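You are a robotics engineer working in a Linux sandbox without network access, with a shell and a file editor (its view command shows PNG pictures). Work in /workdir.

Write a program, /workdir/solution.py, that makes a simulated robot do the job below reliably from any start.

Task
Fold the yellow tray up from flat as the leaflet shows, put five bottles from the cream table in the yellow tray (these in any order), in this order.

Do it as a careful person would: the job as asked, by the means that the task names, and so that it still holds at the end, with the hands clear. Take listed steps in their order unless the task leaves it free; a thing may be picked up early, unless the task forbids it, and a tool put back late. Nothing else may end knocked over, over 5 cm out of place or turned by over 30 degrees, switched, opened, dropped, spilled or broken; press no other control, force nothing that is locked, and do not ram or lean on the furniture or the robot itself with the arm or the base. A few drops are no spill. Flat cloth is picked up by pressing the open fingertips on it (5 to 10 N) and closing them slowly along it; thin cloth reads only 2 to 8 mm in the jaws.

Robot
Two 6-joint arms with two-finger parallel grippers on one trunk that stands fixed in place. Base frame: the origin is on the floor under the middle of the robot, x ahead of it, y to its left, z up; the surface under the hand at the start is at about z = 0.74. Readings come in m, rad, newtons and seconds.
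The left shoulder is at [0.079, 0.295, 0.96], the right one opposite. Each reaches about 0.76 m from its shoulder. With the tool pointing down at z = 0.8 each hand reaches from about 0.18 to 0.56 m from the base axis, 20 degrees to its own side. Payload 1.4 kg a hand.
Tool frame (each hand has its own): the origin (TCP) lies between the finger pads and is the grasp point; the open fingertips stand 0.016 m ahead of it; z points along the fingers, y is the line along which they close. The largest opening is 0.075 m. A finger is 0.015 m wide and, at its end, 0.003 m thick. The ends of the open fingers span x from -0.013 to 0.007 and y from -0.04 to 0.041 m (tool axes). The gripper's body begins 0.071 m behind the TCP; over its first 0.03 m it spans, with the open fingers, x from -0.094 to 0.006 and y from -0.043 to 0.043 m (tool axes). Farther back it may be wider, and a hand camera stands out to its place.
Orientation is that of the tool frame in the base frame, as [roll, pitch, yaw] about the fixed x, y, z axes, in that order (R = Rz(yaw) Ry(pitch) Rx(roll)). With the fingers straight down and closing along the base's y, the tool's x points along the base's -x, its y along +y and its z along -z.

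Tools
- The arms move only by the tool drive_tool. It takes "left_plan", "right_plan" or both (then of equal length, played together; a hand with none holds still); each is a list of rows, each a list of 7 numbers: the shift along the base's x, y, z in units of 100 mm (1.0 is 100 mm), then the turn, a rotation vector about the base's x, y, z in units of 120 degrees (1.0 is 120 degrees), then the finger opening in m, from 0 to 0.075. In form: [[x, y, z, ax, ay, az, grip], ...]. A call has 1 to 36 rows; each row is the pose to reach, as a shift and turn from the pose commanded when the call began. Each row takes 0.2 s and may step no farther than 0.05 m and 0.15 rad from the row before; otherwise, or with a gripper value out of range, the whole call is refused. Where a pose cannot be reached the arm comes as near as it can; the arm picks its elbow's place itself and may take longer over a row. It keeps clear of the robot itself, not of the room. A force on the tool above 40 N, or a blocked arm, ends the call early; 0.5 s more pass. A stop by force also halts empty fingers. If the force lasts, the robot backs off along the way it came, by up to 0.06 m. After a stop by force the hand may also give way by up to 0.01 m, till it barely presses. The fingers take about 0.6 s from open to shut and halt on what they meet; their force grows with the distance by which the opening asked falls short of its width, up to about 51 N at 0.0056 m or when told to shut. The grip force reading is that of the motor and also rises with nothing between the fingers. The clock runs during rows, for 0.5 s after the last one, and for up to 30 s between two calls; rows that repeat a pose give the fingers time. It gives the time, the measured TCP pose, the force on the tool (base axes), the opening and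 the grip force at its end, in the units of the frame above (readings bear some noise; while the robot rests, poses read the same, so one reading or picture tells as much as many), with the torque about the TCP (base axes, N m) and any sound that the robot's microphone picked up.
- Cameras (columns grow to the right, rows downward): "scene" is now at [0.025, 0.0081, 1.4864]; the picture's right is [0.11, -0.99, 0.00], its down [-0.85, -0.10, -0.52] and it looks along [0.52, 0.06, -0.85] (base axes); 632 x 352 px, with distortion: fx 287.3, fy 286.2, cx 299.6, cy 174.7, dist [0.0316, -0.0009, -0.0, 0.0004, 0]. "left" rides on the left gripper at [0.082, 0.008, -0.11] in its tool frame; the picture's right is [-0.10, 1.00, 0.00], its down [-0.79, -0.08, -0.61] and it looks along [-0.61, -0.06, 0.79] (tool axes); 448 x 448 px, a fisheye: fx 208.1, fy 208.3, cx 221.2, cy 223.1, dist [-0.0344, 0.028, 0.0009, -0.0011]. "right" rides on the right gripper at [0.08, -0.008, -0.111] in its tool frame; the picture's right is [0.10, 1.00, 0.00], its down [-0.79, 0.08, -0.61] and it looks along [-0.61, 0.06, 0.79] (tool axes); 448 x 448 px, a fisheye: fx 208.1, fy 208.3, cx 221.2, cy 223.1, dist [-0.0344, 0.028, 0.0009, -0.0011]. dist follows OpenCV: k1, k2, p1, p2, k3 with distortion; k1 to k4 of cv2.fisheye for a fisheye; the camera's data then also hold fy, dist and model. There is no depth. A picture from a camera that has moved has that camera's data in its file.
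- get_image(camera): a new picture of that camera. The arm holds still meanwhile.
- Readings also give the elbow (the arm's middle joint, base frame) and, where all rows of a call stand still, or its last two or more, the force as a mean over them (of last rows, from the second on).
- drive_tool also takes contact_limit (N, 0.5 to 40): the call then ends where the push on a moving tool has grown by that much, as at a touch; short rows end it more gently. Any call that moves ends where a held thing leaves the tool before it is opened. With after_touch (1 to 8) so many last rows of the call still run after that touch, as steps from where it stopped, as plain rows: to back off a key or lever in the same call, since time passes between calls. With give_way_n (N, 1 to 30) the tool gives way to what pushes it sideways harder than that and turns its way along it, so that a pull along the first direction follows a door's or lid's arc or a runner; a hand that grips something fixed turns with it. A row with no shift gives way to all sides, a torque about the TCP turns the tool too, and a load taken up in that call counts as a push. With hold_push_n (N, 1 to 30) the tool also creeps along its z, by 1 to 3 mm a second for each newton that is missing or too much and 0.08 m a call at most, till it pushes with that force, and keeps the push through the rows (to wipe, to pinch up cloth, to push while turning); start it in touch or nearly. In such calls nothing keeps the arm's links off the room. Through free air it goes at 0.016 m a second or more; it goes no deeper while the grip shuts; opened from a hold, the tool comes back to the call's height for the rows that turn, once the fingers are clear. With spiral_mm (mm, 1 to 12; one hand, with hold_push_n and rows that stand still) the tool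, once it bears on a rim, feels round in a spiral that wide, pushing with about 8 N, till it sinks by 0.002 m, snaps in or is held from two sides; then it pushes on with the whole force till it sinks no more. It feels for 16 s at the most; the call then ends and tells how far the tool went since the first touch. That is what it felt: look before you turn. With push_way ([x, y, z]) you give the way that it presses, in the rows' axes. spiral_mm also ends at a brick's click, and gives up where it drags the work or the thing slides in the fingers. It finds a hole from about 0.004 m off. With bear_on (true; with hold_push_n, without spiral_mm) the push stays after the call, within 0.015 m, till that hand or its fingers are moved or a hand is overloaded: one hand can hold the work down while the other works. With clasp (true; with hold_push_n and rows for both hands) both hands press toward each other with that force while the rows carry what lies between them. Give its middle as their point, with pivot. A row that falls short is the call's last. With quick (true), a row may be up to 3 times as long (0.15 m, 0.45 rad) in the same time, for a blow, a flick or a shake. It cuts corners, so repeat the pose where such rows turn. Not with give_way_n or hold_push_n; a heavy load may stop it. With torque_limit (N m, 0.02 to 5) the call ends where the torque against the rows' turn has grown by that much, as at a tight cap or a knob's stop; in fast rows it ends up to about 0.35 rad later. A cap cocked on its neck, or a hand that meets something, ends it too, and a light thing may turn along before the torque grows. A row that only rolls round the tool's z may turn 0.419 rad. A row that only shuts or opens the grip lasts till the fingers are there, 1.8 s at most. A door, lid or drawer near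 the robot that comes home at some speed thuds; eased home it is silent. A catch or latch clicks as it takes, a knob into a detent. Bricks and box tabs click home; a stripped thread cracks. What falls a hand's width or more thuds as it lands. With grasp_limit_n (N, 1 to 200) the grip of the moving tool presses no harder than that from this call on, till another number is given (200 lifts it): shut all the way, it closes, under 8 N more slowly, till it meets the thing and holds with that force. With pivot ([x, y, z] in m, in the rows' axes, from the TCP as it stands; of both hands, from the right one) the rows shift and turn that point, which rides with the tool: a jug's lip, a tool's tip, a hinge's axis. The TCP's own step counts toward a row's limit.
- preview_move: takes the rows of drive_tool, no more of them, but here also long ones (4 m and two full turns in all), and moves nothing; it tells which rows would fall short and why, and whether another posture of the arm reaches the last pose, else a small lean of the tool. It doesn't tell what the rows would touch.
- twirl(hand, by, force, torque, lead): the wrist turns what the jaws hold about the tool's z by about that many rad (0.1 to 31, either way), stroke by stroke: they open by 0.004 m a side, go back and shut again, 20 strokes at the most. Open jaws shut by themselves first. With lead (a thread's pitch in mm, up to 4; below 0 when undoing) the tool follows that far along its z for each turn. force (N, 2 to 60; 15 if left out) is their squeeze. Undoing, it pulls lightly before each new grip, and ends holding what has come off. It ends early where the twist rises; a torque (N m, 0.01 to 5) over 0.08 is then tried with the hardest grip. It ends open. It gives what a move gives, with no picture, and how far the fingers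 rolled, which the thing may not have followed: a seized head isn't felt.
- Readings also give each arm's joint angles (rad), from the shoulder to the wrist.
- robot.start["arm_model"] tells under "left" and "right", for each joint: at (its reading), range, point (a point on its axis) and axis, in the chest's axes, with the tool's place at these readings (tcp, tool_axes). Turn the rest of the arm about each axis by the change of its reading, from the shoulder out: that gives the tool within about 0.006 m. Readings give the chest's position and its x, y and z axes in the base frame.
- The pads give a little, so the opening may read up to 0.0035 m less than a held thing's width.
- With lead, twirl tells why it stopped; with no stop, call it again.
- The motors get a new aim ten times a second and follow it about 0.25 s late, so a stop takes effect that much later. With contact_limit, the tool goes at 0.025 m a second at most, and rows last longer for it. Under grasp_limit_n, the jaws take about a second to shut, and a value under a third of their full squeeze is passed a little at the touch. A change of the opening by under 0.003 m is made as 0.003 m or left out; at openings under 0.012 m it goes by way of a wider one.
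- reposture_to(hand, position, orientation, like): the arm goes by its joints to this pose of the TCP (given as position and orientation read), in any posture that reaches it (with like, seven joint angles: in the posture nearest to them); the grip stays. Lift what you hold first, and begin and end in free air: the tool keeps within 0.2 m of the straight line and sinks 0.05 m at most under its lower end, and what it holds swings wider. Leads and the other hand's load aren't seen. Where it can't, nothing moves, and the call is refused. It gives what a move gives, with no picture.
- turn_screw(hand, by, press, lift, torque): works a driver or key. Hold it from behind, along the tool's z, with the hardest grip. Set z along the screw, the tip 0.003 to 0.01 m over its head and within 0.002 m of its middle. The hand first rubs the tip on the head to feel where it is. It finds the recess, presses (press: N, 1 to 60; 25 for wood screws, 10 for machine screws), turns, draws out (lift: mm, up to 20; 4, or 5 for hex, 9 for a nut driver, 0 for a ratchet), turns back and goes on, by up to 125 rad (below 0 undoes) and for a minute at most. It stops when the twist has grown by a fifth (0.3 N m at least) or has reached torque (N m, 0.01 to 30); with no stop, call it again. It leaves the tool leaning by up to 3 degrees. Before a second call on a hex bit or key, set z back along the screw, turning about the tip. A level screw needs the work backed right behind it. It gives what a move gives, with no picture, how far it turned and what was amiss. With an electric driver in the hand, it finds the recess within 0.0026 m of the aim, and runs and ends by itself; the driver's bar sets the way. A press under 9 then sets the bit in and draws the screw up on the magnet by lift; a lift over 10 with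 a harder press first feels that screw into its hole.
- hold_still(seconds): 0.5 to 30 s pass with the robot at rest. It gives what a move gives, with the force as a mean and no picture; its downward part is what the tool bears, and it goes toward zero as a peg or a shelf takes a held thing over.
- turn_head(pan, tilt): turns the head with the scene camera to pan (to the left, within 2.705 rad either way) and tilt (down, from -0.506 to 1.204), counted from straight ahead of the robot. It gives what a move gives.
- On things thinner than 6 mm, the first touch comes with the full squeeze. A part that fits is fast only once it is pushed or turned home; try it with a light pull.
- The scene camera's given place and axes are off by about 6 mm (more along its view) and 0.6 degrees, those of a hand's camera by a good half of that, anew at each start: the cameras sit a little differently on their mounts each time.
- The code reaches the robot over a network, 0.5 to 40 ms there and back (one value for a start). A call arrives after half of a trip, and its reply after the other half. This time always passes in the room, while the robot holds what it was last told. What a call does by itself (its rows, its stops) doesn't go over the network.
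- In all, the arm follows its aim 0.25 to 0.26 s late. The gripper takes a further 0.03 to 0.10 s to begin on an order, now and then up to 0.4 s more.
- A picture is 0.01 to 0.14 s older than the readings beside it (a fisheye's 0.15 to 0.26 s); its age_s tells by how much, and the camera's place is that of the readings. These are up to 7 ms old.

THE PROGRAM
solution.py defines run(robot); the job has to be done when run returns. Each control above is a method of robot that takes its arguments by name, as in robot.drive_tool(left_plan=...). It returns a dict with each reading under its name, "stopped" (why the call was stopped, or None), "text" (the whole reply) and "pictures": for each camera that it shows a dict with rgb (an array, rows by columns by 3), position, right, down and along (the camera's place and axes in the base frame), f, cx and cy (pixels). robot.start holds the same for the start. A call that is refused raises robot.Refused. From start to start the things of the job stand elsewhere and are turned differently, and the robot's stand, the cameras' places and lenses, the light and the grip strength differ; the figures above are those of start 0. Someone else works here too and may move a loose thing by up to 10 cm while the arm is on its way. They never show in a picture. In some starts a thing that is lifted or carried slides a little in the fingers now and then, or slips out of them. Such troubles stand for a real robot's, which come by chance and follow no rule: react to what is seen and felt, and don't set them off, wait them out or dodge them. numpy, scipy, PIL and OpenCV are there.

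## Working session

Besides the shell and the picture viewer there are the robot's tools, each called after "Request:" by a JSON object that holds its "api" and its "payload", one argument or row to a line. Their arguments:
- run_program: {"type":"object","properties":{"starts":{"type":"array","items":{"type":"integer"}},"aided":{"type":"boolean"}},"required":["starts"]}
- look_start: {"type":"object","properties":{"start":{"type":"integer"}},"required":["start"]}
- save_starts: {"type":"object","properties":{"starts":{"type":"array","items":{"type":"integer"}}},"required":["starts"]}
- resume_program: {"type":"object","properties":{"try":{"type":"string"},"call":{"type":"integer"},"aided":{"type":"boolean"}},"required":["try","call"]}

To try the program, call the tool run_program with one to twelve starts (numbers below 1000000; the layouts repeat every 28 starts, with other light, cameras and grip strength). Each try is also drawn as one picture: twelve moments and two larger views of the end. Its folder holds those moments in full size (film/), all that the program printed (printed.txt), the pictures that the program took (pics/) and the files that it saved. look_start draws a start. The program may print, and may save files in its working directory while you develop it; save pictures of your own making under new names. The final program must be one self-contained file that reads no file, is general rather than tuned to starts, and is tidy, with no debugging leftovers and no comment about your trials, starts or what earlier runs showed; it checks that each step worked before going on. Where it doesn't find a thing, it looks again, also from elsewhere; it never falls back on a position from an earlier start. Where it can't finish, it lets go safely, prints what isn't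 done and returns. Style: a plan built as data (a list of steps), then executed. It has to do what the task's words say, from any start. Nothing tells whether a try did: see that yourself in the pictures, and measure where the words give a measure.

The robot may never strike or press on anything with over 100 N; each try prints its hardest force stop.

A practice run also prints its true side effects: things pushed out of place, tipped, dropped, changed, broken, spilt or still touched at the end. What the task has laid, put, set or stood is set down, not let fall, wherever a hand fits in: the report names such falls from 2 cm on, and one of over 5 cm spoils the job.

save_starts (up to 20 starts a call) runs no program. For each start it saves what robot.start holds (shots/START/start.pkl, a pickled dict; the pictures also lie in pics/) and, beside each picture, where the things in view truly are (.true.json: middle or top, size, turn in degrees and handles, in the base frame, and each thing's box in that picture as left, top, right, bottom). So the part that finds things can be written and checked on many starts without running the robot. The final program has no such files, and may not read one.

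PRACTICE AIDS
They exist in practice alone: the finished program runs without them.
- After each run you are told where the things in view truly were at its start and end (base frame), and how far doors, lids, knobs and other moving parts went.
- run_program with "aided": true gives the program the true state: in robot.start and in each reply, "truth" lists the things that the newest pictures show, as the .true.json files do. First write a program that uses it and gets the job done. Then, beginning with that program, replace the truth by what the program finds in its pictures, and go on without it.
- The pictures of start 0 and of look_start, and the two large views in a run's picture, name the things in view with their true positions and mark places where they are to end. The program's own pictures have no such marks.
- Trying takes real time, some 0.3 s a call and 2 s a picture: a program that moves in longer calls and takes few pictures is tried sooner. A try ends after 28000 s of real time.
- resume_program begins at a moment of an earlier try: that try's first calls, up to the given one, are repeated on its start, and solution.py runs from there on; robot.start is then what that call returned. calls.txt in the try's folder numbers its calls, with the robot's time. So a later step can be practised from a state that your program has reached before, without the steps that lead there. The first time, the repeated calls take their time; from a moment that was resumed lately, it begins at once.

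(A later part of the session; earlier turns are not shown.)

```bash
cd /workdir; cat src/j_steps.py
```

```text
# ---------------------------------------------------------------- the steps of the job

SPOTS = [(-.027, .064), (-.027, -.064), (0, 0), (.027, .064), (.027, -.064)]      # for the bottles; the near ones are filled first


def swept(works=(), trays=()):
    """The low spheres (x, y, z, radius) of some works and of the tray at some places, where no bottle may stand."""
    spheres = [np.c_[work.spheres.reshape(-1, 3), np.tile(BULK, len(work.spheres))] for work in works]
    for tray in trays:
        spheres += [np.insert(tray.rim(), 3, .008, 1), np.insert(tray.at(np.outer([-.05, 0, .05], Y)), 3, .06, 1)]
    spheres = np.concatenate(spheres)
    return spheres[spheres[:, 2] - spheres[:, 3] < TABLE + HEIGHT + .012]


def clearance(bottle, zone):
    return (bottle.distance(zone[:, :3]) - zone[:, 3]).min(initial=1)


class Job(Hands):
    """The work on the tray and the bottles. Each step looks at what it has done, and raises Trouble if that fell short."""

    def __init__(self, robot):
        super().__init__(robot)
        self.hold, self.stage = None, None      # the work by which a hand holds the tray, and for what stage
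        self.zone = np.zeros((0, 4))            # what the folding is expected to sweep

    # ---- taking stock

    def survey(self):
        """Find the blank, learn the arms' errors from views of it, and map the table."""
        if self.surveyed:
            return
        self.tray = self.find_blank()
        self.go_home()
        before = self.tray = self.find_blank()
        self.calibrate()
        after = self.find_blank()
        if np.linalg.norm(after.centre - before.centre) > .006 or abs(after.yaw - before.yaw) > 2:
            raise Trouble('the blank was moved')
        cameras, centre = [self.rig.picture(name) for name in ('scene', *SIDES)], self.tray.centre
        if not self.fit(cameras):
            raise Trouble('the cameras disagree about the blank')
        for camera in cameras:
            camera.p = camera.p + centre - self.tray.centre
        self.tray.centre = centre
        self.rig.scene = cameras[0].p, cameras[0].R
        self.room.find_edges(cameras, self.tray)
        self.room.find_bottles(cameras, self.tray)
        self.room.find_leaflet(cameras[0], self.tray)
        self.surveyed = True

    def find_blank(self):
        camera, blank = self.rig.picture('scene'), self.tray.folded({})
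        locate(blank, camera, range(-88, 90, 4))
        track(blank, [camera])
        self.room = Room(blank)
        return blank

    def inspect(self):
        """With both hands out of the way, find the tray, its shape and the bottles anew."""
        self.let_go()
        cameras = [self.rig.picture(name) for name in ('scene', *SIDES)]
        places = [(camera.p, camera.R) for camera in cameras]
        if not self.fit(cameras, self.unsure):
            for camera, place in zip(cameras, places):
                camera.p, camera.R = place
            locate(self.tray, cameras[0], self.tray.yaw + np.arange(-60, 61, 4))
            if not self.fit(cameras, self.unsure):
                raise Trouble('the tray was not made out')
        self.count_bottles(cameras)

    def recover(self):
        """After a mishap, an end that is rolled in but not latched may have sprung open."""
        self.unsure |= {('outer', e) for e in (1, -1) if self.tray.angles['top', e] > CURLED} - self.locked
        self.inspect()

    def count_bottles(self, cameras):
        """Tell the bottles that stand in the tray from the others; those put there earlier may be hidden by now."""
        self.room.find_bottles(cameras, self.tray)
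        found = [(bottle, bottle.seen_from(self.tray)) for bottle in self.room.bottles]
        inside = {bottle: own for bottle, own in found if len(self.locked) == len(HINGES) and own.standing and (abs(own.foot[:2]) < [HALF_WIDTH, HALF_LENGTH]).all()}
        hidden = [bottle for bottle in self.loaded if all(own.distance(bottle.middle) > .01 for _, own in found)]
        self.room.bottles = [bottle for bottle, _ in found if bottle not in inside]
        self.loaded = [*inside.values(), *hidden[:max(BOTTLES - len(found), 0)]]

    def search(self):
        """Look for bottles from above the tray too."""
        self.inspect()
        cameras = [self.rig.picture(name) for name in ('scene', *SIDES)]
        for side, arm in self.arms.items():
            bearing = math.degrees(math.atan2(*(self.tray.centre - arm.chain.points[0])[1::-1]))
            self.travel(side, Way(self.tray.centre + swing(X, bearing, Y) * -.02 + UP * .13, aimed(bearing, 5), OPEN))
            cameras.append(self.rig.picture(side))
            self.go_home()
        self.fit(cameras)
        self.count_bottles(cameras)

    def let_go(self):
        """Open each hand, draw it back along its fingers and take it home; one that is hindered tries again after the other."""
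        for side in sorted(SIDES, key=lambda side: bool(self.hold) and side == self.hold.side) * 2:
            arm = self.arms[side]
            with contextlib.suppress(Trouble):
                if self.free(side, arm.spheres()[None])[0] < .01 and arm.point()[2] < TABLE + .075:
                    here = Way(arm.point(), arm.pose()[1], arm.grip)
                    self.rig.move(side, let_off(here, min(max(arm.width + .02, .03), OPEN)), .015, grasp_limit_n=200)
                self.rest(side)
        if self.tray.angles['wall', -1] > 60 and not self.locked:
            self.tray.angles['wall', -1] = springback(100)
            self.unsure.discard(('wall', -1))
        self.hold = self.stage = None
        self.go_home()

    # ---- preparing a move

    def begin(self, choice):
        """Choose how to do a move, go to its start and look from there."""
        other = [self.arms[OTHER[choice.side]].spheres()]
        work = self.choose(choice, other, firm=self.room.bottles)
        if work.margin < -.004 or any(clearance(bottle, swept([work])) < -.002 for bottle in self.room.bottles):
            zone = swept([self.choose(choice, other)], [self.tray])
            self.inspect()
            self.make_room(zone)
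            raise Trouble(f'the {work.side} hand had no room to {work.script.__name__.replace("_", " ")}')
        self.approach(work)
        return work

    def approach(self, work):
        if not self.hold:
            self.rest(OTHER[work.side], work.spheres)
        self.travel(work.side, self.tray.place(work.phases(self.tray)['near'])[0])
        self.look(work.side)

    def play(self, work, *phases, step=.012, **options):
        ways = work.phases(self.tray)
        self.go(work.side, sum((ways[phase] for phase in phases), []), step, **options)

    def steady(self, stage):
        """Have the hand that does not work in this stage hold the near wall, with the tray where the other can work."""
        if self.stage == stage:
            return
        e = 1 if stage == -1 else -1
        stations, grip, ahead = None, None, work_ahead(self.tray.angles, stage)
        if self.hold and self.hold.side == HAND_AT[e]:
            hold = Choice(self.hold.side, clamp, self.tray.angles, **self.hold.setting)
            stations, grip, _ = self.placing(self.tray, hold, ahead, self.room.bottles)
        if grip and grip.margin > .002:
            self.slide(grip, stations)
        else:
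            if self.hold:
                self.inspect()
            hold = ways_to_clamp(self.tray.angles, e)
            if self.choose(hold).margin < .003:
                self.fetch(ways_to_clamp(self.tray.angles, -e), [hold, *ahead])
                self.inspect()
            self.fetch(hold, ahead)
        self.stage = stage

    def fetch(self, hold, ahead):
        """Take hold of the near wall and slide the tray to where the work ahead can be done."""
        def plan(firm):
            stations, grip, works = self.placing(self.tray, hold, ahead, firm)
            if grip is None or grip.margin < -.004:
                raise Trouble('no place was found to work on the tray')
            return (grip, stations), swept([grip, *works], stations)

        grip, stations = self.cleared(plan)
        self.take_hold(grip)
        self.slide(grip, stations)

    def slide(self, grip, stations):
        """Slide the tray along some stations, and once more if the pictures show it off the last."""
        arm, goal = self.arms[grip.side], stations[-1]
        for _ in range(2):
            here = stations[0]
            if length(goal.centre - here.centre) < .006 and abs(goal.yaw - here.yaw) < 3:
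                return
            held = arm.aim().but(p=here.local(arm.aim().p), R=here.T.T @ arm.aim().R, force=NO_FORCE)
            ways = [station.place([held.but(UP * .003)])[0] for station in stations]
            self.rest(OTHER[grip.side], [arm.spheres_at(way) for way in ways])
            self.rig.move(grip.side, [ways[0].but(rows=2), *ways[1:], ways[-1].but(-UP * .003, rows=2),
                                      ways[-1].but(-UP * .003, force=-10 * UP, rows=3)], .012, .06)
            self.tray = goal.folded(self.tray.angles)
            if not self.fit([self.picture('scene'), self.picture(OTHER[grip.side])]):
                raise Trouble('the tray did not follow the hand')
            stations = [self.tray, goal]

    def take_hold(self, work):
        self.approach(work)
        self.play(work, 'near', 'straddle')
        self.play(work, 'pinch', grasp_limit_n=200)
        if not .001 < self.arms[work.side].width < .005:
            raise Trouble('the near wall is not between the fingers')
        self.rig.move(work.side, [self.arms[work.side].aim().but(force=-12 * UP, rows=2)])
        self.hold = work

    # ---- folding

    def crease_near_wall(self):
        """Pin the blank where it lies with one hand and crease the near wall with the other."""
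        shape = self.tray.angles
        if shape['wall', -1] >= CREASED:
            return

        def plan(firm):
            plans = []
            for e in (1, -1):
                works = [self.choose(choice, firm=firm) for choice in ways_to_crease(shape, -1, e)]
                other = np.concatenate([work.spheres[::3] for work in works])
                works.append(self.choose(ways_to_pin({**shape, ('wall', -1): 80}, -1, e), other, firm=firm))
                plans.append((min(work.merit for work in works) + .003 * (shape['ear', -1, e] > 11), e, works))
            _, e, works = max(plans, key=lambda plan: plan[0])
            return (e, works[-1]), swept(works, [self.tray])

        if not len(self.zone):
            self.forecast()
        e, work = self.cleared(plan)
        self.approach(work)
        self.play(work, 'near', 'press')
        self.hold = work
        self.crease(-1, e)
        self.inspect()

    def crease_far_wall(self):
        if self.tray.angles['wall', 1] < CREASED:
            self.steady('wall')
            self.crease(1, 1)

    def crease(self, s, e):
        """Raise an ear off the table and swing its wall up by it, until the wall stays up far enough to be clamped."""
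        wall, ear = ('wall', s), ('ear', s, e)
        for _ in range(9):
            shape = self.tray.angles
            if shape[wall] >= CREASED:
                return
            if shape[ear] < 11 and shape[wall] < 14:
                work = self.begin(ways_to_flick(shape, s, e))
                self.land(work.side, work.phases(self.tray)['land'][0])
                self.play(work, 'lift', step=.02)
            else:
                work = self.begin(ways_to_stroke(shape, s, e))
                phases = work.phases(self.tray)
                self.go(work.side, phases['near'] + phases['scoop'] + phases['pinch'], .008, grasp_limit_n=200)
                if not .001 < self.arms[work.side].width < .006:
                    raise Trouble('the ear is not between the fingers')
                self.go(work.side, phases['swing'])
                self.rig.wait(20 if 55 < work.setting['top'] < 85 else 2)
                self.go(work.side, phases['leave'])
            self.look(work.side, [wall, ear])
        raise Trouble('the wall does not stay up')

    def stand_far_wall(self):
        """Bend the far wall as far beyond the upright as it goes, and give its crease time to set."""
        wall, ear = ('wall', 1), ('ear', 1, 1)
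        for _ in range(2):
            if self.tray.angles[wall] >= UPRIGHT[wall] - 3 or self.tray.angles[ear] > TURNED_IN:
                return
            self.steady('wall')
            work = self.begin(ways_to_overfold(self.tray.angles, 1))
            self.play(work, 'near', 'straddle')
            self.play(work, 'pinch')
            if not .001 < self.arms[work.side].width < .009:
                raise Trouble('the far wall is not between the fingers')
            phases = work.phases(self.tray, depth=np.clip(self.where(work.side)[2], .009, .03))
            self.go(work.side, phases['swing'])
            self.rig.wait(30)
            self.go(work.side, phases['leave'])
            self.look(work.side, [wall, ear])
        if self.tray.angles[wall] < STANDING:
            raise Trouble('the far wall does not stand')

    def turn_ear_in(self, s, e):
        ear = 'ear', s, e
        if self.tray.angles[ear] > TURNED_IN:
            return
        self.steady(e)
        work = self.begin(ways_to_fold_ear(self.tray.angles, s, e))
        phases = work.phases(self.tray)
        self.go(work.side, phases['near'] + phases['sweep'])
        self.go(work.side, phases['pinch'] + phases['leave'])
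        self.look(work.side, [ear])
        if self.tray.angles[ear] <= TURNED_IN:
            raise Trouble('the ear sprang back')

    def lift_flap(self, e):
        if self.tray.angles['outer', e] + self.tray.angles['top', e] > LIFTED:
            return
        self.steady(e)
        work = self.begin(ways_at_flap(raise_flap, self.tray.angles, e))
        self.play(work, 'near', 'wait')
        held = self.arms[self.hold.side].aim()
        eased = held.but(force=NO_FORCE)
        self.rig.move(self.hold.side, [eased.but(rows=2), eased.but(UP * .028, rows=4)])
        self.play(work, 'slip')
        self.rig.move(self.hold.side, [eased.but(rows=4), held.but(rows=3)])
        self.play(work, 'bend', 'leave')
        self.look(work.side, [('outer', e)])
        if self.tray.angles['outer', e] <= LIFTED:
            raise Trouble('the end flap stayed down')

    def close_end(self, e):
        """Roll the flap over the ears and click its tabs into the floor."""
        if ('inner', e) in self.locked:
            return
        self.steady(e)
        self.rig.clicked = False
        try:
            for _ in range(3):
                self.snap(self.begin(ways_at_flap(latch, self.tray.angles, e)) if self.tray.rolled(e) else self.roll(e))
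                if self.is_ajar(e):
                    self.press_down(e)
                    self.is_ajar(e)
                if self.rig.clicked:
                    return
            raise Trouble('the tabs did not click home')
        finally:
            if self.rig.clicked:
                held = {hinge for hinge in HINGES if hinge[0] == 'wall' or hinge[-1] == e}
                self.tray.angles.update({**dict.fromkeys(held, 90), **end_shape(e, 90, 82, 97)})
                self.locked, self.unsure = self.locked | held, self.unsure - held

    def is_ajar(self, e):
        """Whether an end has neither clicked nor, as the cameras show it, sprung open."""
        if self.rig.clicked:
            return False
        self.look(HAND_AT[e], [('outer', e)])
        return self.tray.rolled(e)

    def level_end(self, e):
        """Press a latched end down, so that its tabs sit deep in their slots."""
        if self.tray.angles['top', e] < 90:
            if self.hold:
                self.inspect()
            self.press_down(e)
            self.tray.angles.update(end_shape(e, 90, 90, 90))

    def roll(self, e):
        """Roll a flap in, and give the work that follows, for which the hand is then in place."""
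        shape = self.tray.angles
        work = self.begin(ways_at_flap(roll_again if shape['top', e] + shape['inner', e] > 85 else roll_end, shape, e))
        phases = work.phases(self.tray)
        self.go(work.side, phases['near'] + phases['behind'])
        self.push(work.side, phases['push'], 16)
        work.script = latch
        return work

    def snap(self, work):
        """Work the tabs into their slots. The squeeze also shows just where the end is."""
        side, flat = work.side, 0
        self.play(work, 'straddle')
        for _ in range(4):
            self.play(work, 'squeeze', grasp_limit_n=200)
            width = self.arms[side].width
            if not .006 < width < .02:
                raise Trouble('the end is not between the fingers')
            self.tray.centre = self.tray.at(Y * (self.where(side) - work.phases(self.tray)['squeeze'][0].p))
            phases, flat = work.phases(self.tray, width=width), flat + (width < .0105)
            self.go(side, phases['drag'], pressing=True)
            if self.rig.clicked or flat == 2:
                break
        self.go(side, phases['leave'])

    def press_down(self, e):
        work = self.begin(ways_to_press(self.tray.angles, e))
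        self.play(work, 'near', 'above')
        phases = work.phases(self.tray)
        miss = Y * (phases['above'][0].p - self.where(work.side))
        self.go(work.side, [way.but(miss) for way in phases['press']], pressing=True)
        self.go(work.side, phases['leave'])

    # ---- bottles

    def forecast(self):
        """Reckon what the later stages will sweep, so that a bottle is seldom set aside twice."""
        tray, zones = self.tray.folded({('wall', -1): 45}), []
        for stage, e in (('wall', -1), (1, -1), (-1, 1)):
            hold, ahead = ways_to_clamp(tray.angles, e), work_ahead(tray.angles, stage)
            if self.margins(hold, tray).max() < .003:
                hold, ahead = ways_to_clamp(tray.angles, -e), [hold, *ahead]
            stations, grip, works = self.placing(tray, hold, ahead)
            zones.append(swept([grip, *works] if grip else [], stations))
            tray = stations[-1].folded(UPRIGHT if stage == 'wall' else {('ear', s, stage): 90 for s in (1, -1)})
        self.zone = np.concatenate(zones)

    def cleared(self, plan):
        """Make a plan and clear the zone that it sweeps; where a bottle cannot be moved, plan anew round it."""
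        firm = []
        while True:
            result, zone = plan(firm)
            stuck = self.make_room(zone, firm)
            if not stuck:
                return result
            firm += stuck

    def make_room(self, zone, firm=()):
        """Set aside the bottles that stand in a zone, and give those for which no way was found."""
        for _ in range(BOTTLES + 1):
            blocking = [bottle for bottle in self.room.bottles if bottle not in firm and clearance(bottle, zone) < .006]
            plan = self.plan_carry(blocking, lambda bottle: self.parking(bottle, zone), (-45, 0, 45))
            if not plan:
                break
            self.move_bottle(*plan)
        self.go_home()
        return blocking

    def parking(self, bottle, zone):
        """A few good places for a bottle outside a zone, with their costs."""
        room = self.room
        feet = Map([room.near + .035, room.right + .04], [.68, room.left - .07], TABLE, .02).points.reshape(-1, 3)
        middles, others = feet + UP * HEIGHT / 2, [other for other in room.bottles if other is not bottle]
        around = np.min([room.gaps(middles, .06), self.tray.distances(middles).min(-1) - .055,
                         *(other.distance(middles) - .045 for other in others)], 0)
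        reach = np.min([length((feet - arm.chain.points[0])[:, :2]) for arm in self.arms.values()], 0)
        feet, reach = (column[(around > 0) & (reach < .6)] for column in (feet, reach))
        now, later = (A([clearance(Bottle(foot), spheres) for foot in feet]) for spheres in (zone, self.zone))
        costs = (.5 * np.maximum(.018 - now, 0) + 1. * (now < .008) + .08 * np.maximum(.025 - later, 0)
                 + .01 * length(feet - bottle.foot) + .015 * abs(reach - .42))
        places = {}
        while len(places) < 4 and len(costs) and costs.min() < 1:
            foot = feet[np.argmin(costs)]
            places[tuple(self.tray.local(foot))] = costs.min()
            costs[length(feet - foot) < .05] = 1
        return places

    def plan_carry(self, bottles, places, headings):
        """A good way to take one of some bottles to one of its places (tray frame, with costs), and that bottle."""
        reaches = [(length((bottle.foot - arm.chain.points[0])[:2]), side, bottle) for bottle in bottles for side, arm in self.arms.items()]
        plans = []
        for reach, side, bottle in sorted(reaches, key=lambda row: row[0]):
            others, goals = [other for other in self.bottles() if other is not bottle], {}
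            for place, cost in places(bottle).items():
                line = np.linspace(bottle.middle, self.tray.at(place) + UP * .03, 30)
                rise = (.095 if any(other.distance(line).min() < RADIUS + .006 for other in others)
                        else .068 if self.tray.distances(line).min() < .04 else .025)
                goals[(*place, rise)] = cost + .02 * rise
            if not goals or reach > .72:
                continue
            own, shoulder = bottle.seen_from(self.tray), self.tray.local(self.arms[side].chain.points[0])
            about_it = dict(others=[self.arms[OTHER[side]].spheres_at(ALOFT[OTHER[side]])], firm=others, loose=())
            takes = [self.choose(choice, **about_it) for choice in ways_to_take(side, self.tray.angles, own, shoulder)]
            holds = {work.setting['hold']: work.cost for work in takes if work.margin > -.004}
            if not holds:
                continue
            choice = Choice(side, carry, self.tray.angles, HINGES, bottle=own, hold=holds, goal=goals, heading=about_at(0, headings, 1e-5))
            plans.append((self.choose(choice, **about_it), bottle))
            if plans[-1][0].merit > min(ENOUGH - .003 - choice.costs.min(), .003) and plans[-1][0].margin > .004:
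                break
        return max((plan for plan in plans if plan[0].margin > -.004), key=lambda plan: plan[0].merit, default=None)

    def move_bottle(self, work, bottle):
        side, arm, goal, rise = work.side, self.arms[work.side], A(work.setting['goal'][:3]), work.setting['goal'][3]
        self.rest(OTHER[side], work.spheres)
        arm.error = np.zeros(3)
        self.travel(side, self.tray.place(work.phases(self.tray)['near'])[0])
        if refine(bottle, [self.rig.picture(side)], self.tray, (.016, .004)) < .45:
            raise Trouble('the bottle is no longer there')
        ways = work.phases(self.tray, bottle=bottle.seen_from(self.tray))
        self.go(side, ways['near'] + ways['down'])
        self.go(side, ways['shut'], grasp_limit_n=25)
        if not .032 < arm.width < .041:
            raise Trouble('the bottle is not between the fingers')
        inside, below = goal[2] > CARD / 2, min(self.where(side, ways['shut'][0].tool)[2] - ways['shut'][0].p[2], 0)
        try:
            self.go(side, ways['carry'], .02, carrying=True)
            bottle.foot, bottle.axis = self.tray.at(goal) + UP * rise, UP
            if inside:
                self.look(side)
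            self.go(side, [way.but(UP * below) for way in ways['lower']], .01, carrying=True)
        except Trouble:
            if arm.width > .03:
                here = Way(self.where(side), self.tray.T.T @ arm.pose()[1], arm.grip)
                self.go(side, [here.but(p=[*here.p[:2], ways['back'][0].p[2] - TIP[2]]), *ways['back']])
            raise
        self.go(side, [way.but(UP * below) for way in ways['leave']], grasp_limit_n=200)
        bottle.foot = self.tray.at(goal)
        if inside:
            self.room.bottles.remove(bottle)
            self.loaded.append(Bottle(goal))

    def load(self, count):
        """Have this many bottles stand in the tray. One that cannot be put there in one go is first set down elsewhere."""
        if self.hold:
            self.inspect()
        self.zone = self.zone[:0]
        for _ in range(4):
            if not self.room.bottles and len(self.loaded) < count:
                self.search()
            if len(self.loaded) >= count:
                return
            spots = {(v, u, CARD): .003 * np.sign(v) for v, u in SPOTS if all(bottle.distance(A([v, u, .03])) > RADIUS for bottle in self.loaded)}
            spots = {spot: cost - min(spots.values()) for spot, cost in spots.items()}
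            plan = (self.plan_carry(self.room.bottles, lambda bottle: spots, (-20, 0, 20))
                    or self.plan_carry(self.room.bottles, lambda bottle: self.parking(bottle, A([[*bottle.middle, .04]])), (-45, 0, 45)))
            if not plan:
                break
            self.move_bottle(*plan)
        raise Trouble('no way was found to move a bottle' if self.room.bottles else 'no more bottles were found')

    def check(self):
        self.inspect()
        if len(self.loaded) < BOTTLES:
            raise Trouble('a bottle is not in its place')
```

```bash
cd /workdir; cat src/h_moves.py
```

```text
# ---------------------------------------------------------------- the hands' moves, in the tray frame
# Each script takes the creases' present angles and some settings, and gives its waypoints by phase.

def posed(tilt, lean, roll=0):
    """Tool axes: fingers down, tilted away from the robot, then leaning to the left."""
    return about(X, lean) @ aimed(0, tilt, roll)


def fingertip(R, toward, grip, corner=False):
    """The end of the pad of the finger that lies toward a direction, or that end's lower corner."""
    x = (.0073 if R[2, 0] < 0 else -.006) if corner else 0
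    return A([x, math.copysign(grip / 2, R[:, 1] @ toward), TIP[2]])


def hinged(way, s, angle, **changes):
    """A waypoint given on a flat long wall, carried along as that wall is folded."""
    Q, hinge = about(-s * Y, angle), A([s * HALF_WIDTH, 0, CARD / 2])
    return way.but(p=hinge + Q @ (way.p - hinge), R=Q @ way.R, shape={**way.shape, ('wall', s): angle}, **changes)


def let_off(way, grip, back=.06, **changes):
    """Stop pressing, open, and draw back along the fingers."""
    way = way.but(force=NO_FORCE, rows=2)
    return [way, way.but(grip=grip, rows=3), way.but(-way.R[:, 2] * back, grip=grip, **changes)]


def springback(angle):
    """Where a crease comes to rest after it was bent to an angle."""
    return .59 * (angle - 10)


def pin(shape, v, u, tilt, lean):
    """Hold the blank down with the closed fingertips."""
    R = posed(tilt, lean)
    spot = Way([v, u, CARD], R, 0, tool=fingertip(R, -UP, .0028, corner=True))
    return dict(near=[spot.but(UP * .05)], press=[spot.but(UP * .012), spot.but(rows=3), spot.but(force=-15 * UP, rows=3)])


def flick(shape, s, e, tilt, push=3):
    """Press a fingertip against the end of a flat ear and take it up by friction, so that it stays off the table."""
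    out, R, ear = e * Y, posed(tilt, -8 * e), ('ear', s, e)
    root = A([s * .087, e * EAR_ROOT, 0])
    edge = Way(root + out * EAR, R, OPEN, -out * push, fingertip(R, out, OPEN, corner=True))
    arc = [edge.but(p=root + swing(out, angle) * EAR, force=-swing(out, angle) * push, shape={ear: angle})
           for angle in (.4, .8, 1.2, 1.6, 2.2, 3, 5, 9, 15, 22, 30, 38, 46)]
    beside, top = edge.but(out * .006, force=NO_FORCE), arc[-1].but(force=NO_FORCE, shape={ear: 20})
    return dict(near=[beside.but(UP * .05)], land=[beside],
                lift=[edge.but(force=edge.force - UP, rows=4), edge.but(rows=3), *arc,
                      top.but((UP + out) * .005, rows=2), top.but(UP * .01 + out * .035)])


def stroke(shape, s, e, tilt, top):
    """Scoop up a raised ear, pinch it, and swing its wall up by it."""
    ear, out, steep, grip = ('ear', s, e), e * Y, 68, .05
    wall, first, root = shape['wall', s], min(shape[ear], steep), A([s * .092, e * EAR_ROOT, CARD / 2])
    height = hinged(Way(root + swing(out, first) * EAR, DOWN, 0), s, wall).p[2]
    begin = A([first, np.clip(height - .01, .004, .012), min(tilt, 10 + .33 * tilt)])

    def scoop(f):
        angle, depth, tilted = begin * (1 - f) + A([steep, .03, tilt]) * f
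        R = posed(tilted - s * wall, e * (steep - 90))
        return Way(root + swing(out, angle) * EAR - swing(out, steep) * depth + swing(out, steep - 90) * CARD / 2,
                   R, grip, tool=fingertip(R, out, grip), shape={ear: angle})

    under, held = scoop(0), Way(root + swing(out, steep) * (EAR - .03), scoop(1).R, 0, shape={ear: steep})
    rest = hinged(held, s, max(springback(top), wall))
    return dict(near=[hinged(under.but(out * .014 + UP * .02), s, wall)],
                scoop=[hinged(way, s, wall) for way in [under.but(out * .008), *map(scoop, np.linspace(0, 1, 5))]],
                pinch=[hinged(held, s, wall, rows=5), hinged(held, s, wall, rows=3)],
                swing=[hinged(held, s, angle, force=-3 * UP) for angle in np.linspace(wall, top, 6)[1:]],
                leave=[hinged(held, s, (top + springback(top)) / 2), rest,
                       *let_off(rest, .04, shape={**rest.shape, ear: springback(steep)})])


def clamp(shape, s, u, lean, roll, height=0., down=8):
    """Set one fingertip at the foot of a creased wall and close the other on it, which stands it upright."""
    R = posed(0, lean, roll)

    def inner(v, z, grip, force=0, **changes):
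        return Way([s * v, u, CARD + z], R, grip, -UP * force, fingertip(R, -s * X, grip, corner=True), **changes)

    upright = {('wall', s): 90}
    return dict(near=[inner(.048, .075, OPEN)],
                straddle=[inner(.048, height + .008, OPEN), inner(.064, height + .003, .068, rows=2), inner(.064, height, .068, down, rows=3)],
                pinch=[inner(.066, height, 0, down, rows=14, shape=upright), inner(.066, height, 0, down, rows=3, shape=upright)])


def overfold(shape, s, e, lean, top, depth=.014):
    """Clamp a wall and its raised ear together and bend them far inward, so that the wall then stands by itself."""
    phases = clamp(shape, s, e * .112, lean, 90 * e, .01, 3)
    flat = {('ear', s, e): 0}
    held = Way([s * (HALF_WIDTH + depth), e * .112, CARD / 2], about(s * Y, 90) @ posed(0, lean, 90 * e), 0, -4 * UP, shape=flat)
    return dict(phases, swing=[hinged(held, s, angle) for angle in np.linspace(90, top, 6)],
                leave=[*(hinged(held, s, angle) for angle in np.linspace(top, 86, 4)[1:]), *let_off(hinged(held, s, 86), .03)])


def fold_ear(shape, s, e, lean, roll):
    """Sweep an ear round with the back of one finger and pinch it against its wall; the other finger then nudges the wall upright."""
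    R, inward, ear, z, radius = posed(0, -e * lean, roll), -s * X, ('ear', s, e), .03, .044
    root = A([s * (HALF_WIDTH + .035 / math.tan(math.radians(shape['wall', s]))), e * EAR_ROOT, z])
    outline = A([(x, np.sign(R[:, 1] @ inward) * y, -back) for back in (0, .017)
                 for x in (.0073, -.006 - .93 * back) for y in (0, .0014 + .25 * back)]) @ R.T

    def behind(angle, gap=0, after=None):
        grip, ahead = np.interp(angle, [0, 60], [.03, OPEN]), swing(e * Y, angle + 90, inward)
        return Way(root + swing(e * Y, angle, inward) * radius - ahead * ((outline @ ahead).max() + CARD / 2 + gap),
                   R, grip, tool=fingertip(R, inward, grip), shape={ear: angle if after is None else after})

    first = min(shape[ear], 100)
    start = behind(first, .012)
    pinch = Way([s * (HALF_WIDTH - .0025), e * (EAR_ROOT - radius + .004), z], R, .012, rows=5, shape={ear: 170})
    nudge = Way(pinch.p - inward * .004, R, OPEN, inward * 1.5, fingertip(R, -inward, OPEN), 2, {ear: 91})
    clear = nudge.but(-inward * .014, force=NO_FORCE, rows=4)
    return dict(near=[start.but(UP * .055)],
                sweep=[start, *map(behind, np.linspace(first, 140, 12))], pinch=[pinch, pinch.but(rows=3)],
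                leave=[nudge.but(rows=6), nudge, clear, clear.but(UP * .06)])


def raise_flap(shape, e, tilt):
    """Slip a finger under an end flap while the other hand lifts the tray, and bend the flap up."""
    out, R, steep, outer = e * Y, posed(tilt, -30 * e), 60, ('outer', e)
    root = A([-.03, e * HALF_LENGTH, CARD / 2])

    def under(angle, depth, inward=0., lift=0.):
        return Way(root + swing(out, angle) * FLAP + swing(out, angle - 90) * CARD / 2 - swing(out, max(steep, angle)) * depth,
                   R, OPEN, swing(out, angle + 90) * lift - out * inward, fingertip(R, out, OPEN, corner=True), 2, {outer: angle})

    low = under(11.5, .014)
    return dict(near=[low.but(out * .025 + UP * .05, shape={})], wait=[low.but(out * .025, shape={})],
                slip=[low.but(rows=3), under(11.5, .014, 2.5).but(rows=4), under(15, .014, 2.5, 1), under(22, .014, 2.5, 1)],
                bend=[under(25, .015, 2, 2), under(35, .018, 1, 2), under(45, .02, .5, 2),
                      *(under(angle, .022, 0, 2) for angle in (55, 65, 75, 85, 90))],
                leave=[under(75, .022, 0, 1.3), under(60, .022, 0, .6), under(45, .022),
                       under(42, .01).but(out * .015), under(50, -.02).but(out * .02, shape={outer: 42})])


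def on_flap(e, angle):
    """Where a fingertip lies on a flap that is wrapped this far over the ears, and the end's shape by then.

    It keeps near the ridge at first, so that the ridge's outer crease bends before its inner one."""
    top, lever = min(.8 * angle, 98), np.interp(angle, [0, 30, 100, 135], [.035, .024, .024, .035])
    return A([0, e * EAR_ROOT, .051]) + swing(UP, angle, -e * Y) * lever + swing(e * Y, angle) * .0052, (90, top, angle - top)


def roll_end(shape, e, tilt):
    """Push a raised flap upright with the back of one finger and wrap it over the ears, the other finger outside."""
    out, (first, top, inner) = e * Y, (shape[name, e] for name in ('outer', 'top', 'inner'))

    def finger(p, lean, grip, bends):
        R = posed(tilt, -e * lean)
        return Way(p, R, grip, tool=fingertip(R, -out, grip), rows=2, shape=end_shape(e, *bends))

    def upright(angle):
        lean, heading = np.interp(angle, [45, 90], [30, 15]), angle + top + inner
        edge = A([0, e * HALF_LENGTH, CARD / 2]) + swing(out, angle) * OUTER + swing(out, angle + top) * TOP + swing(out, heading) * INNER
        return finger(edge + swing(out, heading - 90) * CARD - swing(out, max(104 - lean, heading)) * .016,
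                      lean, np.interp(angle, [45, 90], [.01, .055]), (angle, top, inner))

    def over(angle):
        p, bends = on_flap(e, angle)
        grip = min(.06, .1145 + np.interp(angle, [120, 135, 152], [.018, .012, 0]) - p @ out)
        return finger(p, np.interp(angle, [0, 90], [15, 0]), grip, bends)

    start = upright(first)
    return dict(near=[start.but(out * .02 + UP * .03)], behind=[start.but(out * .012)],
                push=[*map(upright, np.linspace(first, 90, 5)), *map(over, np.linspace(top + inner + 10, 152, 14))])


def roll_again(shape, e, tilt):
    """Stand a sprung end's outer wall up with one fingertip and press its inner wall down with the other."""
    out, (first, top, inner) = e * Y, (shape[name, e] for name in ('outer', 'top', 'inner'))

    def tips(outside, inside, bends):
        gap = outside - inside
        R = posed(tilt, e * math.degrees(math.atan2(gap[2], gap @ out)))
        return Way(outside, R, length(gap), tool=fingertip(R, out, length(gap)), rows=2, shape=end_shape(e, *bends))

    def upright(angle):
        p = A([0, e * (HALF_LENGTH + CARD / 2), 0]) + swing(out, angle) * OUTER - swing(out, max(angle, 65)) * .014
        p[2] = max(p[2], .006)
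        return tips(p, p + swing(-out, 25) * .07, (angle, top, inner))

    def over(angle):
        p, bends = on_flap(e, angle)
        return tips(A([0, e * .1145, min(.034, p[2])]), p, bends)

    behind = upright(first).but(out * .012)
    return dict(near=[behind.but(swing(out, 65) * .06)], behind=[behind],
                push=[*map(upright, np.linspace(first, 90, 6)), *map(over, np.linspace(85, 152, 9))])


def latch(shape, e, tilt, width=.009):
    """Squeeze a rolled end together low down, then ease the grip and drag its inner wall down, tabs into slots."""
    low = Way([0, e * .1095, .013], posed(tilt, 0), 0, rows=3, shape=end_shape(e, 90, 78, 101))
    wide, eased, dragging = low.but(-e * Y * .011, grip=.034), width + .0045, low.but(force=e * Y * 7 - UP * 13)
    return dict(near=[wide.but(UP * .064, grip=.06)], straddle=[wide, wide.but(rows=1)], squeeze=[low.but(rows=1), low.but(rows=5)],
                drag=[dragging, dragging.but(grip=eased, rows=1), dragging.but(grip=eased), low.but(grip=eased)],
                leave=let_off(low.but(grip=eased), .03))


def press_ridge(shape, e, tilt, roll):
    """Press a latched end's ridge level with the closed fingertips set across it."""
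    ridge = Way([0, e * .107, .052], posed(tilt, 0, roll), 0, rows=3)
    pressing = ridge.but(force=-22 * UP)
    return dict(near=[ridge.but(UP * .03)], above=[ridge.but(UP * .005)],
                press=[ridge, pressing.but(rows=5), pressing, ridge], leave=[ridge.but(UP * .04)])


def take(shape, bottle, hold):
    """Set the open jaws round a bottle; hold gives their azimuth, tilt and opening."""
    spot = bottle.foot + (UP * .046 if bottle.standing else bottle.axis * .04 + UP * .003)
    grasp = Way(spot, aimed(*hold[:2]), hold[2], tool=A([-.004, 0, 0]))
    return dict(near=[grasp.but(p=[*spot[:2], .115])], down=[grasp.but(UP * .03), grasp])


def carry(shape, bottle, hold, goal, heading):
    """Take a bottle, lift it, and stand it at the goal (its foot's place, and the lift needed to get there)."""
    phases, foot, rise, shut = take(shape, bottle, hold), A(goal[:3]), goal[3], .03
    grasp = phases['down'][-1]
    height = (grasp.p - bottle.foot) @ bottle.axis
    righted = np.eye(3) if bottle.standing else about(np.cross(bottle.axis, UP), 90)
    down = grasp.but(p=foot + UP * height, R=about(UP, heading - hold[0]) @ righted @ grasp.R, grip=shut)
    up, over = grasp.but(p=[*grasp.p[:2], height + rise], grip=shut), down.but(UP * rise)
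    between = [up.but(p=up.p + (over.p - up.p) * f, R=turn(rotvec(over.R @ up.R.T) * f) @ up.R) for f in (.25, .5, .75)]

    def release(way):
        return [way.but(rows=2), way.but(grip=.052, rows=3), way.but(UP * .035, grip=.052), way.but(UP * .08, grip=.052)]

    return dict(phases, shut=[grasp.but(grip=shut, rows=7)], carry=[up, *between, over],
                lower=[down.but(UP * .012), down.but(rows=3), down.but(force=-2 * UP, rows=2)],
                leave=release(down), back=[up, grasp.but(UP * .012, grip=shut), *release(grasp.but(grip=shut))])


# ---------------------------------------------------------------- choosing among ways to do a move

ENOUGH = .008           # more room than this is no gain


def worth(margin):
    """Room that is lacking counts for more than room to spare."""
    return margin + 3 * np.minimum(margin + .001, 0)


def about_at(ideal, values, price):
    """Values for a setting, each with a cost in metres of room that it would be worth giving up to avoid it."""
    return {value: abs(value - ideal) * price for value in values}


class Choice:
    """A script for one hand with all combinations of its settings; those given as dicts list values and their costs."""

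    def __init__(self, side, script, shape, avoid=(), **settings):
        self.side, self.script = side, script
        tables = [values.items() if isinstance(values, dict) else [(values, 0)] for values in settings.values()]
        combinations = list(itertools.product(*tables))
        self.settings = [dict(zip(settings, (value for value, _ in row))) for row in combinations]
        self.costs = A([sum(cost for _, cost in row) for row in combinations])
        ways = [sum(script(shape, **setting).values(), []) for setting in self.settings]
        self.p, self.R, self.grip = (A([[getattr(way, name) for way in row] for row in ways]) for name in ('tcp', 'R', 'grip'))
        hand, groups = hand_spheres(self.p, self.R, self.grip), {}
        gaps = (hand[..., 2] - BULK[:HAND])[..., BACK[:HAND] > .02].min(-1)
        for i, k in np.ndindex(gaps.shape):
            groups.setdefault(tuple(ways[i][k].shape.items()), []).append((i, k))
        first = 0 if avoid else FINGERS
        counted = (np.arange(first, HAND) >= FINGERS)[:, None] | A([name in avoid for name in NAMES])
        for bends, members in groups.items():
            members = tuple(zip(*members))
            distances = Tray(np.zeros(3), 0, {**shape, **dict(bends)}).distances(hand[members][:, first:])
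            gaps[members] = np.minimum(gaps[members], (distances - BULK[first:HAND, None])[:, counted].min(-1))
        self.own = gaps.min(1)


class Work:
    """A chosen way to do a move: its margin to everything fixed, its cost, and the spheres that the arm sweeps."""

    def __init__(self, choice, index, margin, spheres):
        self.side, self.script, self.setting, self.cost = choice.side, choice.script, choice.settings[index], choice.costs[index]
        self.margin, self.merit, self.spheres = margin, worth(margin) - self.cost, spheres

    def phases(self, tray, **changes):
        return self.script(tray.angles, **{**self.setting, **changes})


HAND_AT = {1: 'left', -1: 'right'}
UPRIGHT = {('wall', -1): 89, ('wall', 1): 81}


def ways_to_pin(shape, s, e):
    return Choice(HAND_AT[-e], pin, shape, [name for name in HINGES if name[0] in ('wall', 'ear')],
                  v=about_at(s * .04, s * A([0, .02, .04]), .02), u=about_at(-e * .05, -e * A([0, .05, .095, .14]), .005),
                  tilt=about_at(10, (0, 10, 25, 40), 4e-5), lean=about_at(e * 10, e * A([0, 10, 25]), 2e-5))


def ways_to_flick(shape, s, e):
    return Choice(HAND_AT[e], flick, shape, s=s, e=e, tilt=about_at(8, (-12, -5, 0, 8, 15, 22, 30), 1e-4))


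def ways_to_stroke(shape, s, e):
    wall = shape['wall', s]
    tops = {top: 1e-4 * (90 - top) + 8e-4 * max(min(35 + 1.7 * wall, 80) - top, 0) for top in range(25, 91, 5) if springback(top) > wall + 4}
    return Choice(HAND_AT[e], stroke, shape, s=s, e=e, top=tops,
                  tilt=about_at(10, range(-30, 16, 5) if s > 0 else range(-15, 61, 5), 1e-5))


def ways_to_crease(shape, s, e):
    """The moves that it is likely to take to crease a wall."""
    return [ways_to_flick(shape, s, e),
            *(ways_to_stroke({**shape, ('wall', s): wall, ('ear', s, e): ear}, s, e) for wall, ear in ((0, 16), (24, 36)))]


def ways_to_clamp(shape, e):
    """The hand at end e holds the near wall."""
    return Choice(HAND_AT[e], clamp, shape, [('ear', -1, e)], s=-1, u=about_at(e * .068, e * A([.068, .052]), .05),
                  lean={0: .009, -e * 15: .002, -e * 20: 0, -e * 30: .001, -e * 40: .002}, roll={-90 * e: 0, 90 * e: .002})


def ways_to_overfold(shape, e):
    """The near ear gives way if the hand brushes it, and the wall holds the hand back by the last few degrees."""
    choice = Choice(HAND_AT[e], overfold, {**shape, ('ear', -1, e): 0}, s=1, e=e,
                    lean=about_at(0, range(-30, 21, 10), 1e-4), top=about_at(144, (140, 142, 144), 1.5e-3))
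    choice.own += .005
    return choice


def ways_to_fold_ear(shape, s, e):
    return Choice(HAND_AT[e], fold_ear, shape, s=s, e=e, lean=about_at(15, (5, 15, 25), 1e-4), roll={90 * s * e: 0, -90 * s * e: .001})


def ways_at_flap(script, shape, e):
    return Choice(HAND_AT[e], script, shape, e=e, tilt=about_at(10, (0, 10, 20, 30), 1e-4))


def ways_to_press(shape, e):
    return Choice(HAND_AT[e], press_ridge, shape, e=e, tilt=about_at(0, (0, 10, 20, 30), 5e-5),
                  roll={90: 0, -90: 0, 60: .002, -60: .002, 30: .006, -30: .006})


def ways_to_take(side, shape, bottle, shoulder):
    """A choice for each tilt of the hand. A lying bottle is taken aslant, so that the hand is aslant the other way when it stands."""
    bearing, axis = (math.degrees(math.atan2(v[1], v[0])) for v in (bottle.foot - shoulder, bottle.axis))
    if bottle.standing:
        tilts = {tilt: about_at(bearing, bearing + np.arange(-90, 91, 12), 1e-5) for tilt in (0, 15, 30, 42, 50, 57)}
    else:
        tilts = {tilt: {axis if tilt < 0 else axis - math.copysign(180, axis): 0} for tilt in (-42, -35, 38, 46)}
    return [Choice(side, take, shape, HINGES, bottle=bottle, hold={
        (azimuth, tilt, grip): cost + price + 4e-5 * abs(tilt - 10) * bottle.standing
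        for azimuth, cost in azimuths.items() for grip, price in ((.068, 0), (.054, .004))}) for tilt, azimuths in tilts.items()]


def work_ahead(shape, stage):
    """The moves of a stage ('wall', or an end), each with the shape that the tray will have by then."""
    if stage == 'wall':
        shape = {**shape, ('wall', -1): 89}
        return [ways_to_overfold({**shape, ('wall', 1): 42}, 1), *ways_to_crease(shape, 1, 1)]
    shape = {**shape, **UPRIGHT}
    eared = {**shape, ('ear', 1, stage): 90, ('ear', -1, stage): 90}
    choices = [ways_to_fold_ear(shape, s, stage) for s in (1, -1) if shape['ear', s, stage] <= TURNED_IN]
    if shape['outer', stage] + shape['top', stage] <= LIFTED:
        choices.append(ways_at_flap(raise_flap, eared, stage))
    else:
        choices.append(ways_to_press({**eared, **end_shape(stage, 90, 90, 90)}, stage))
    return choices + [ways_at_flap(roll_end, {**eared, **end_shape(stage, 42, 0, 0)}, stage)]
```

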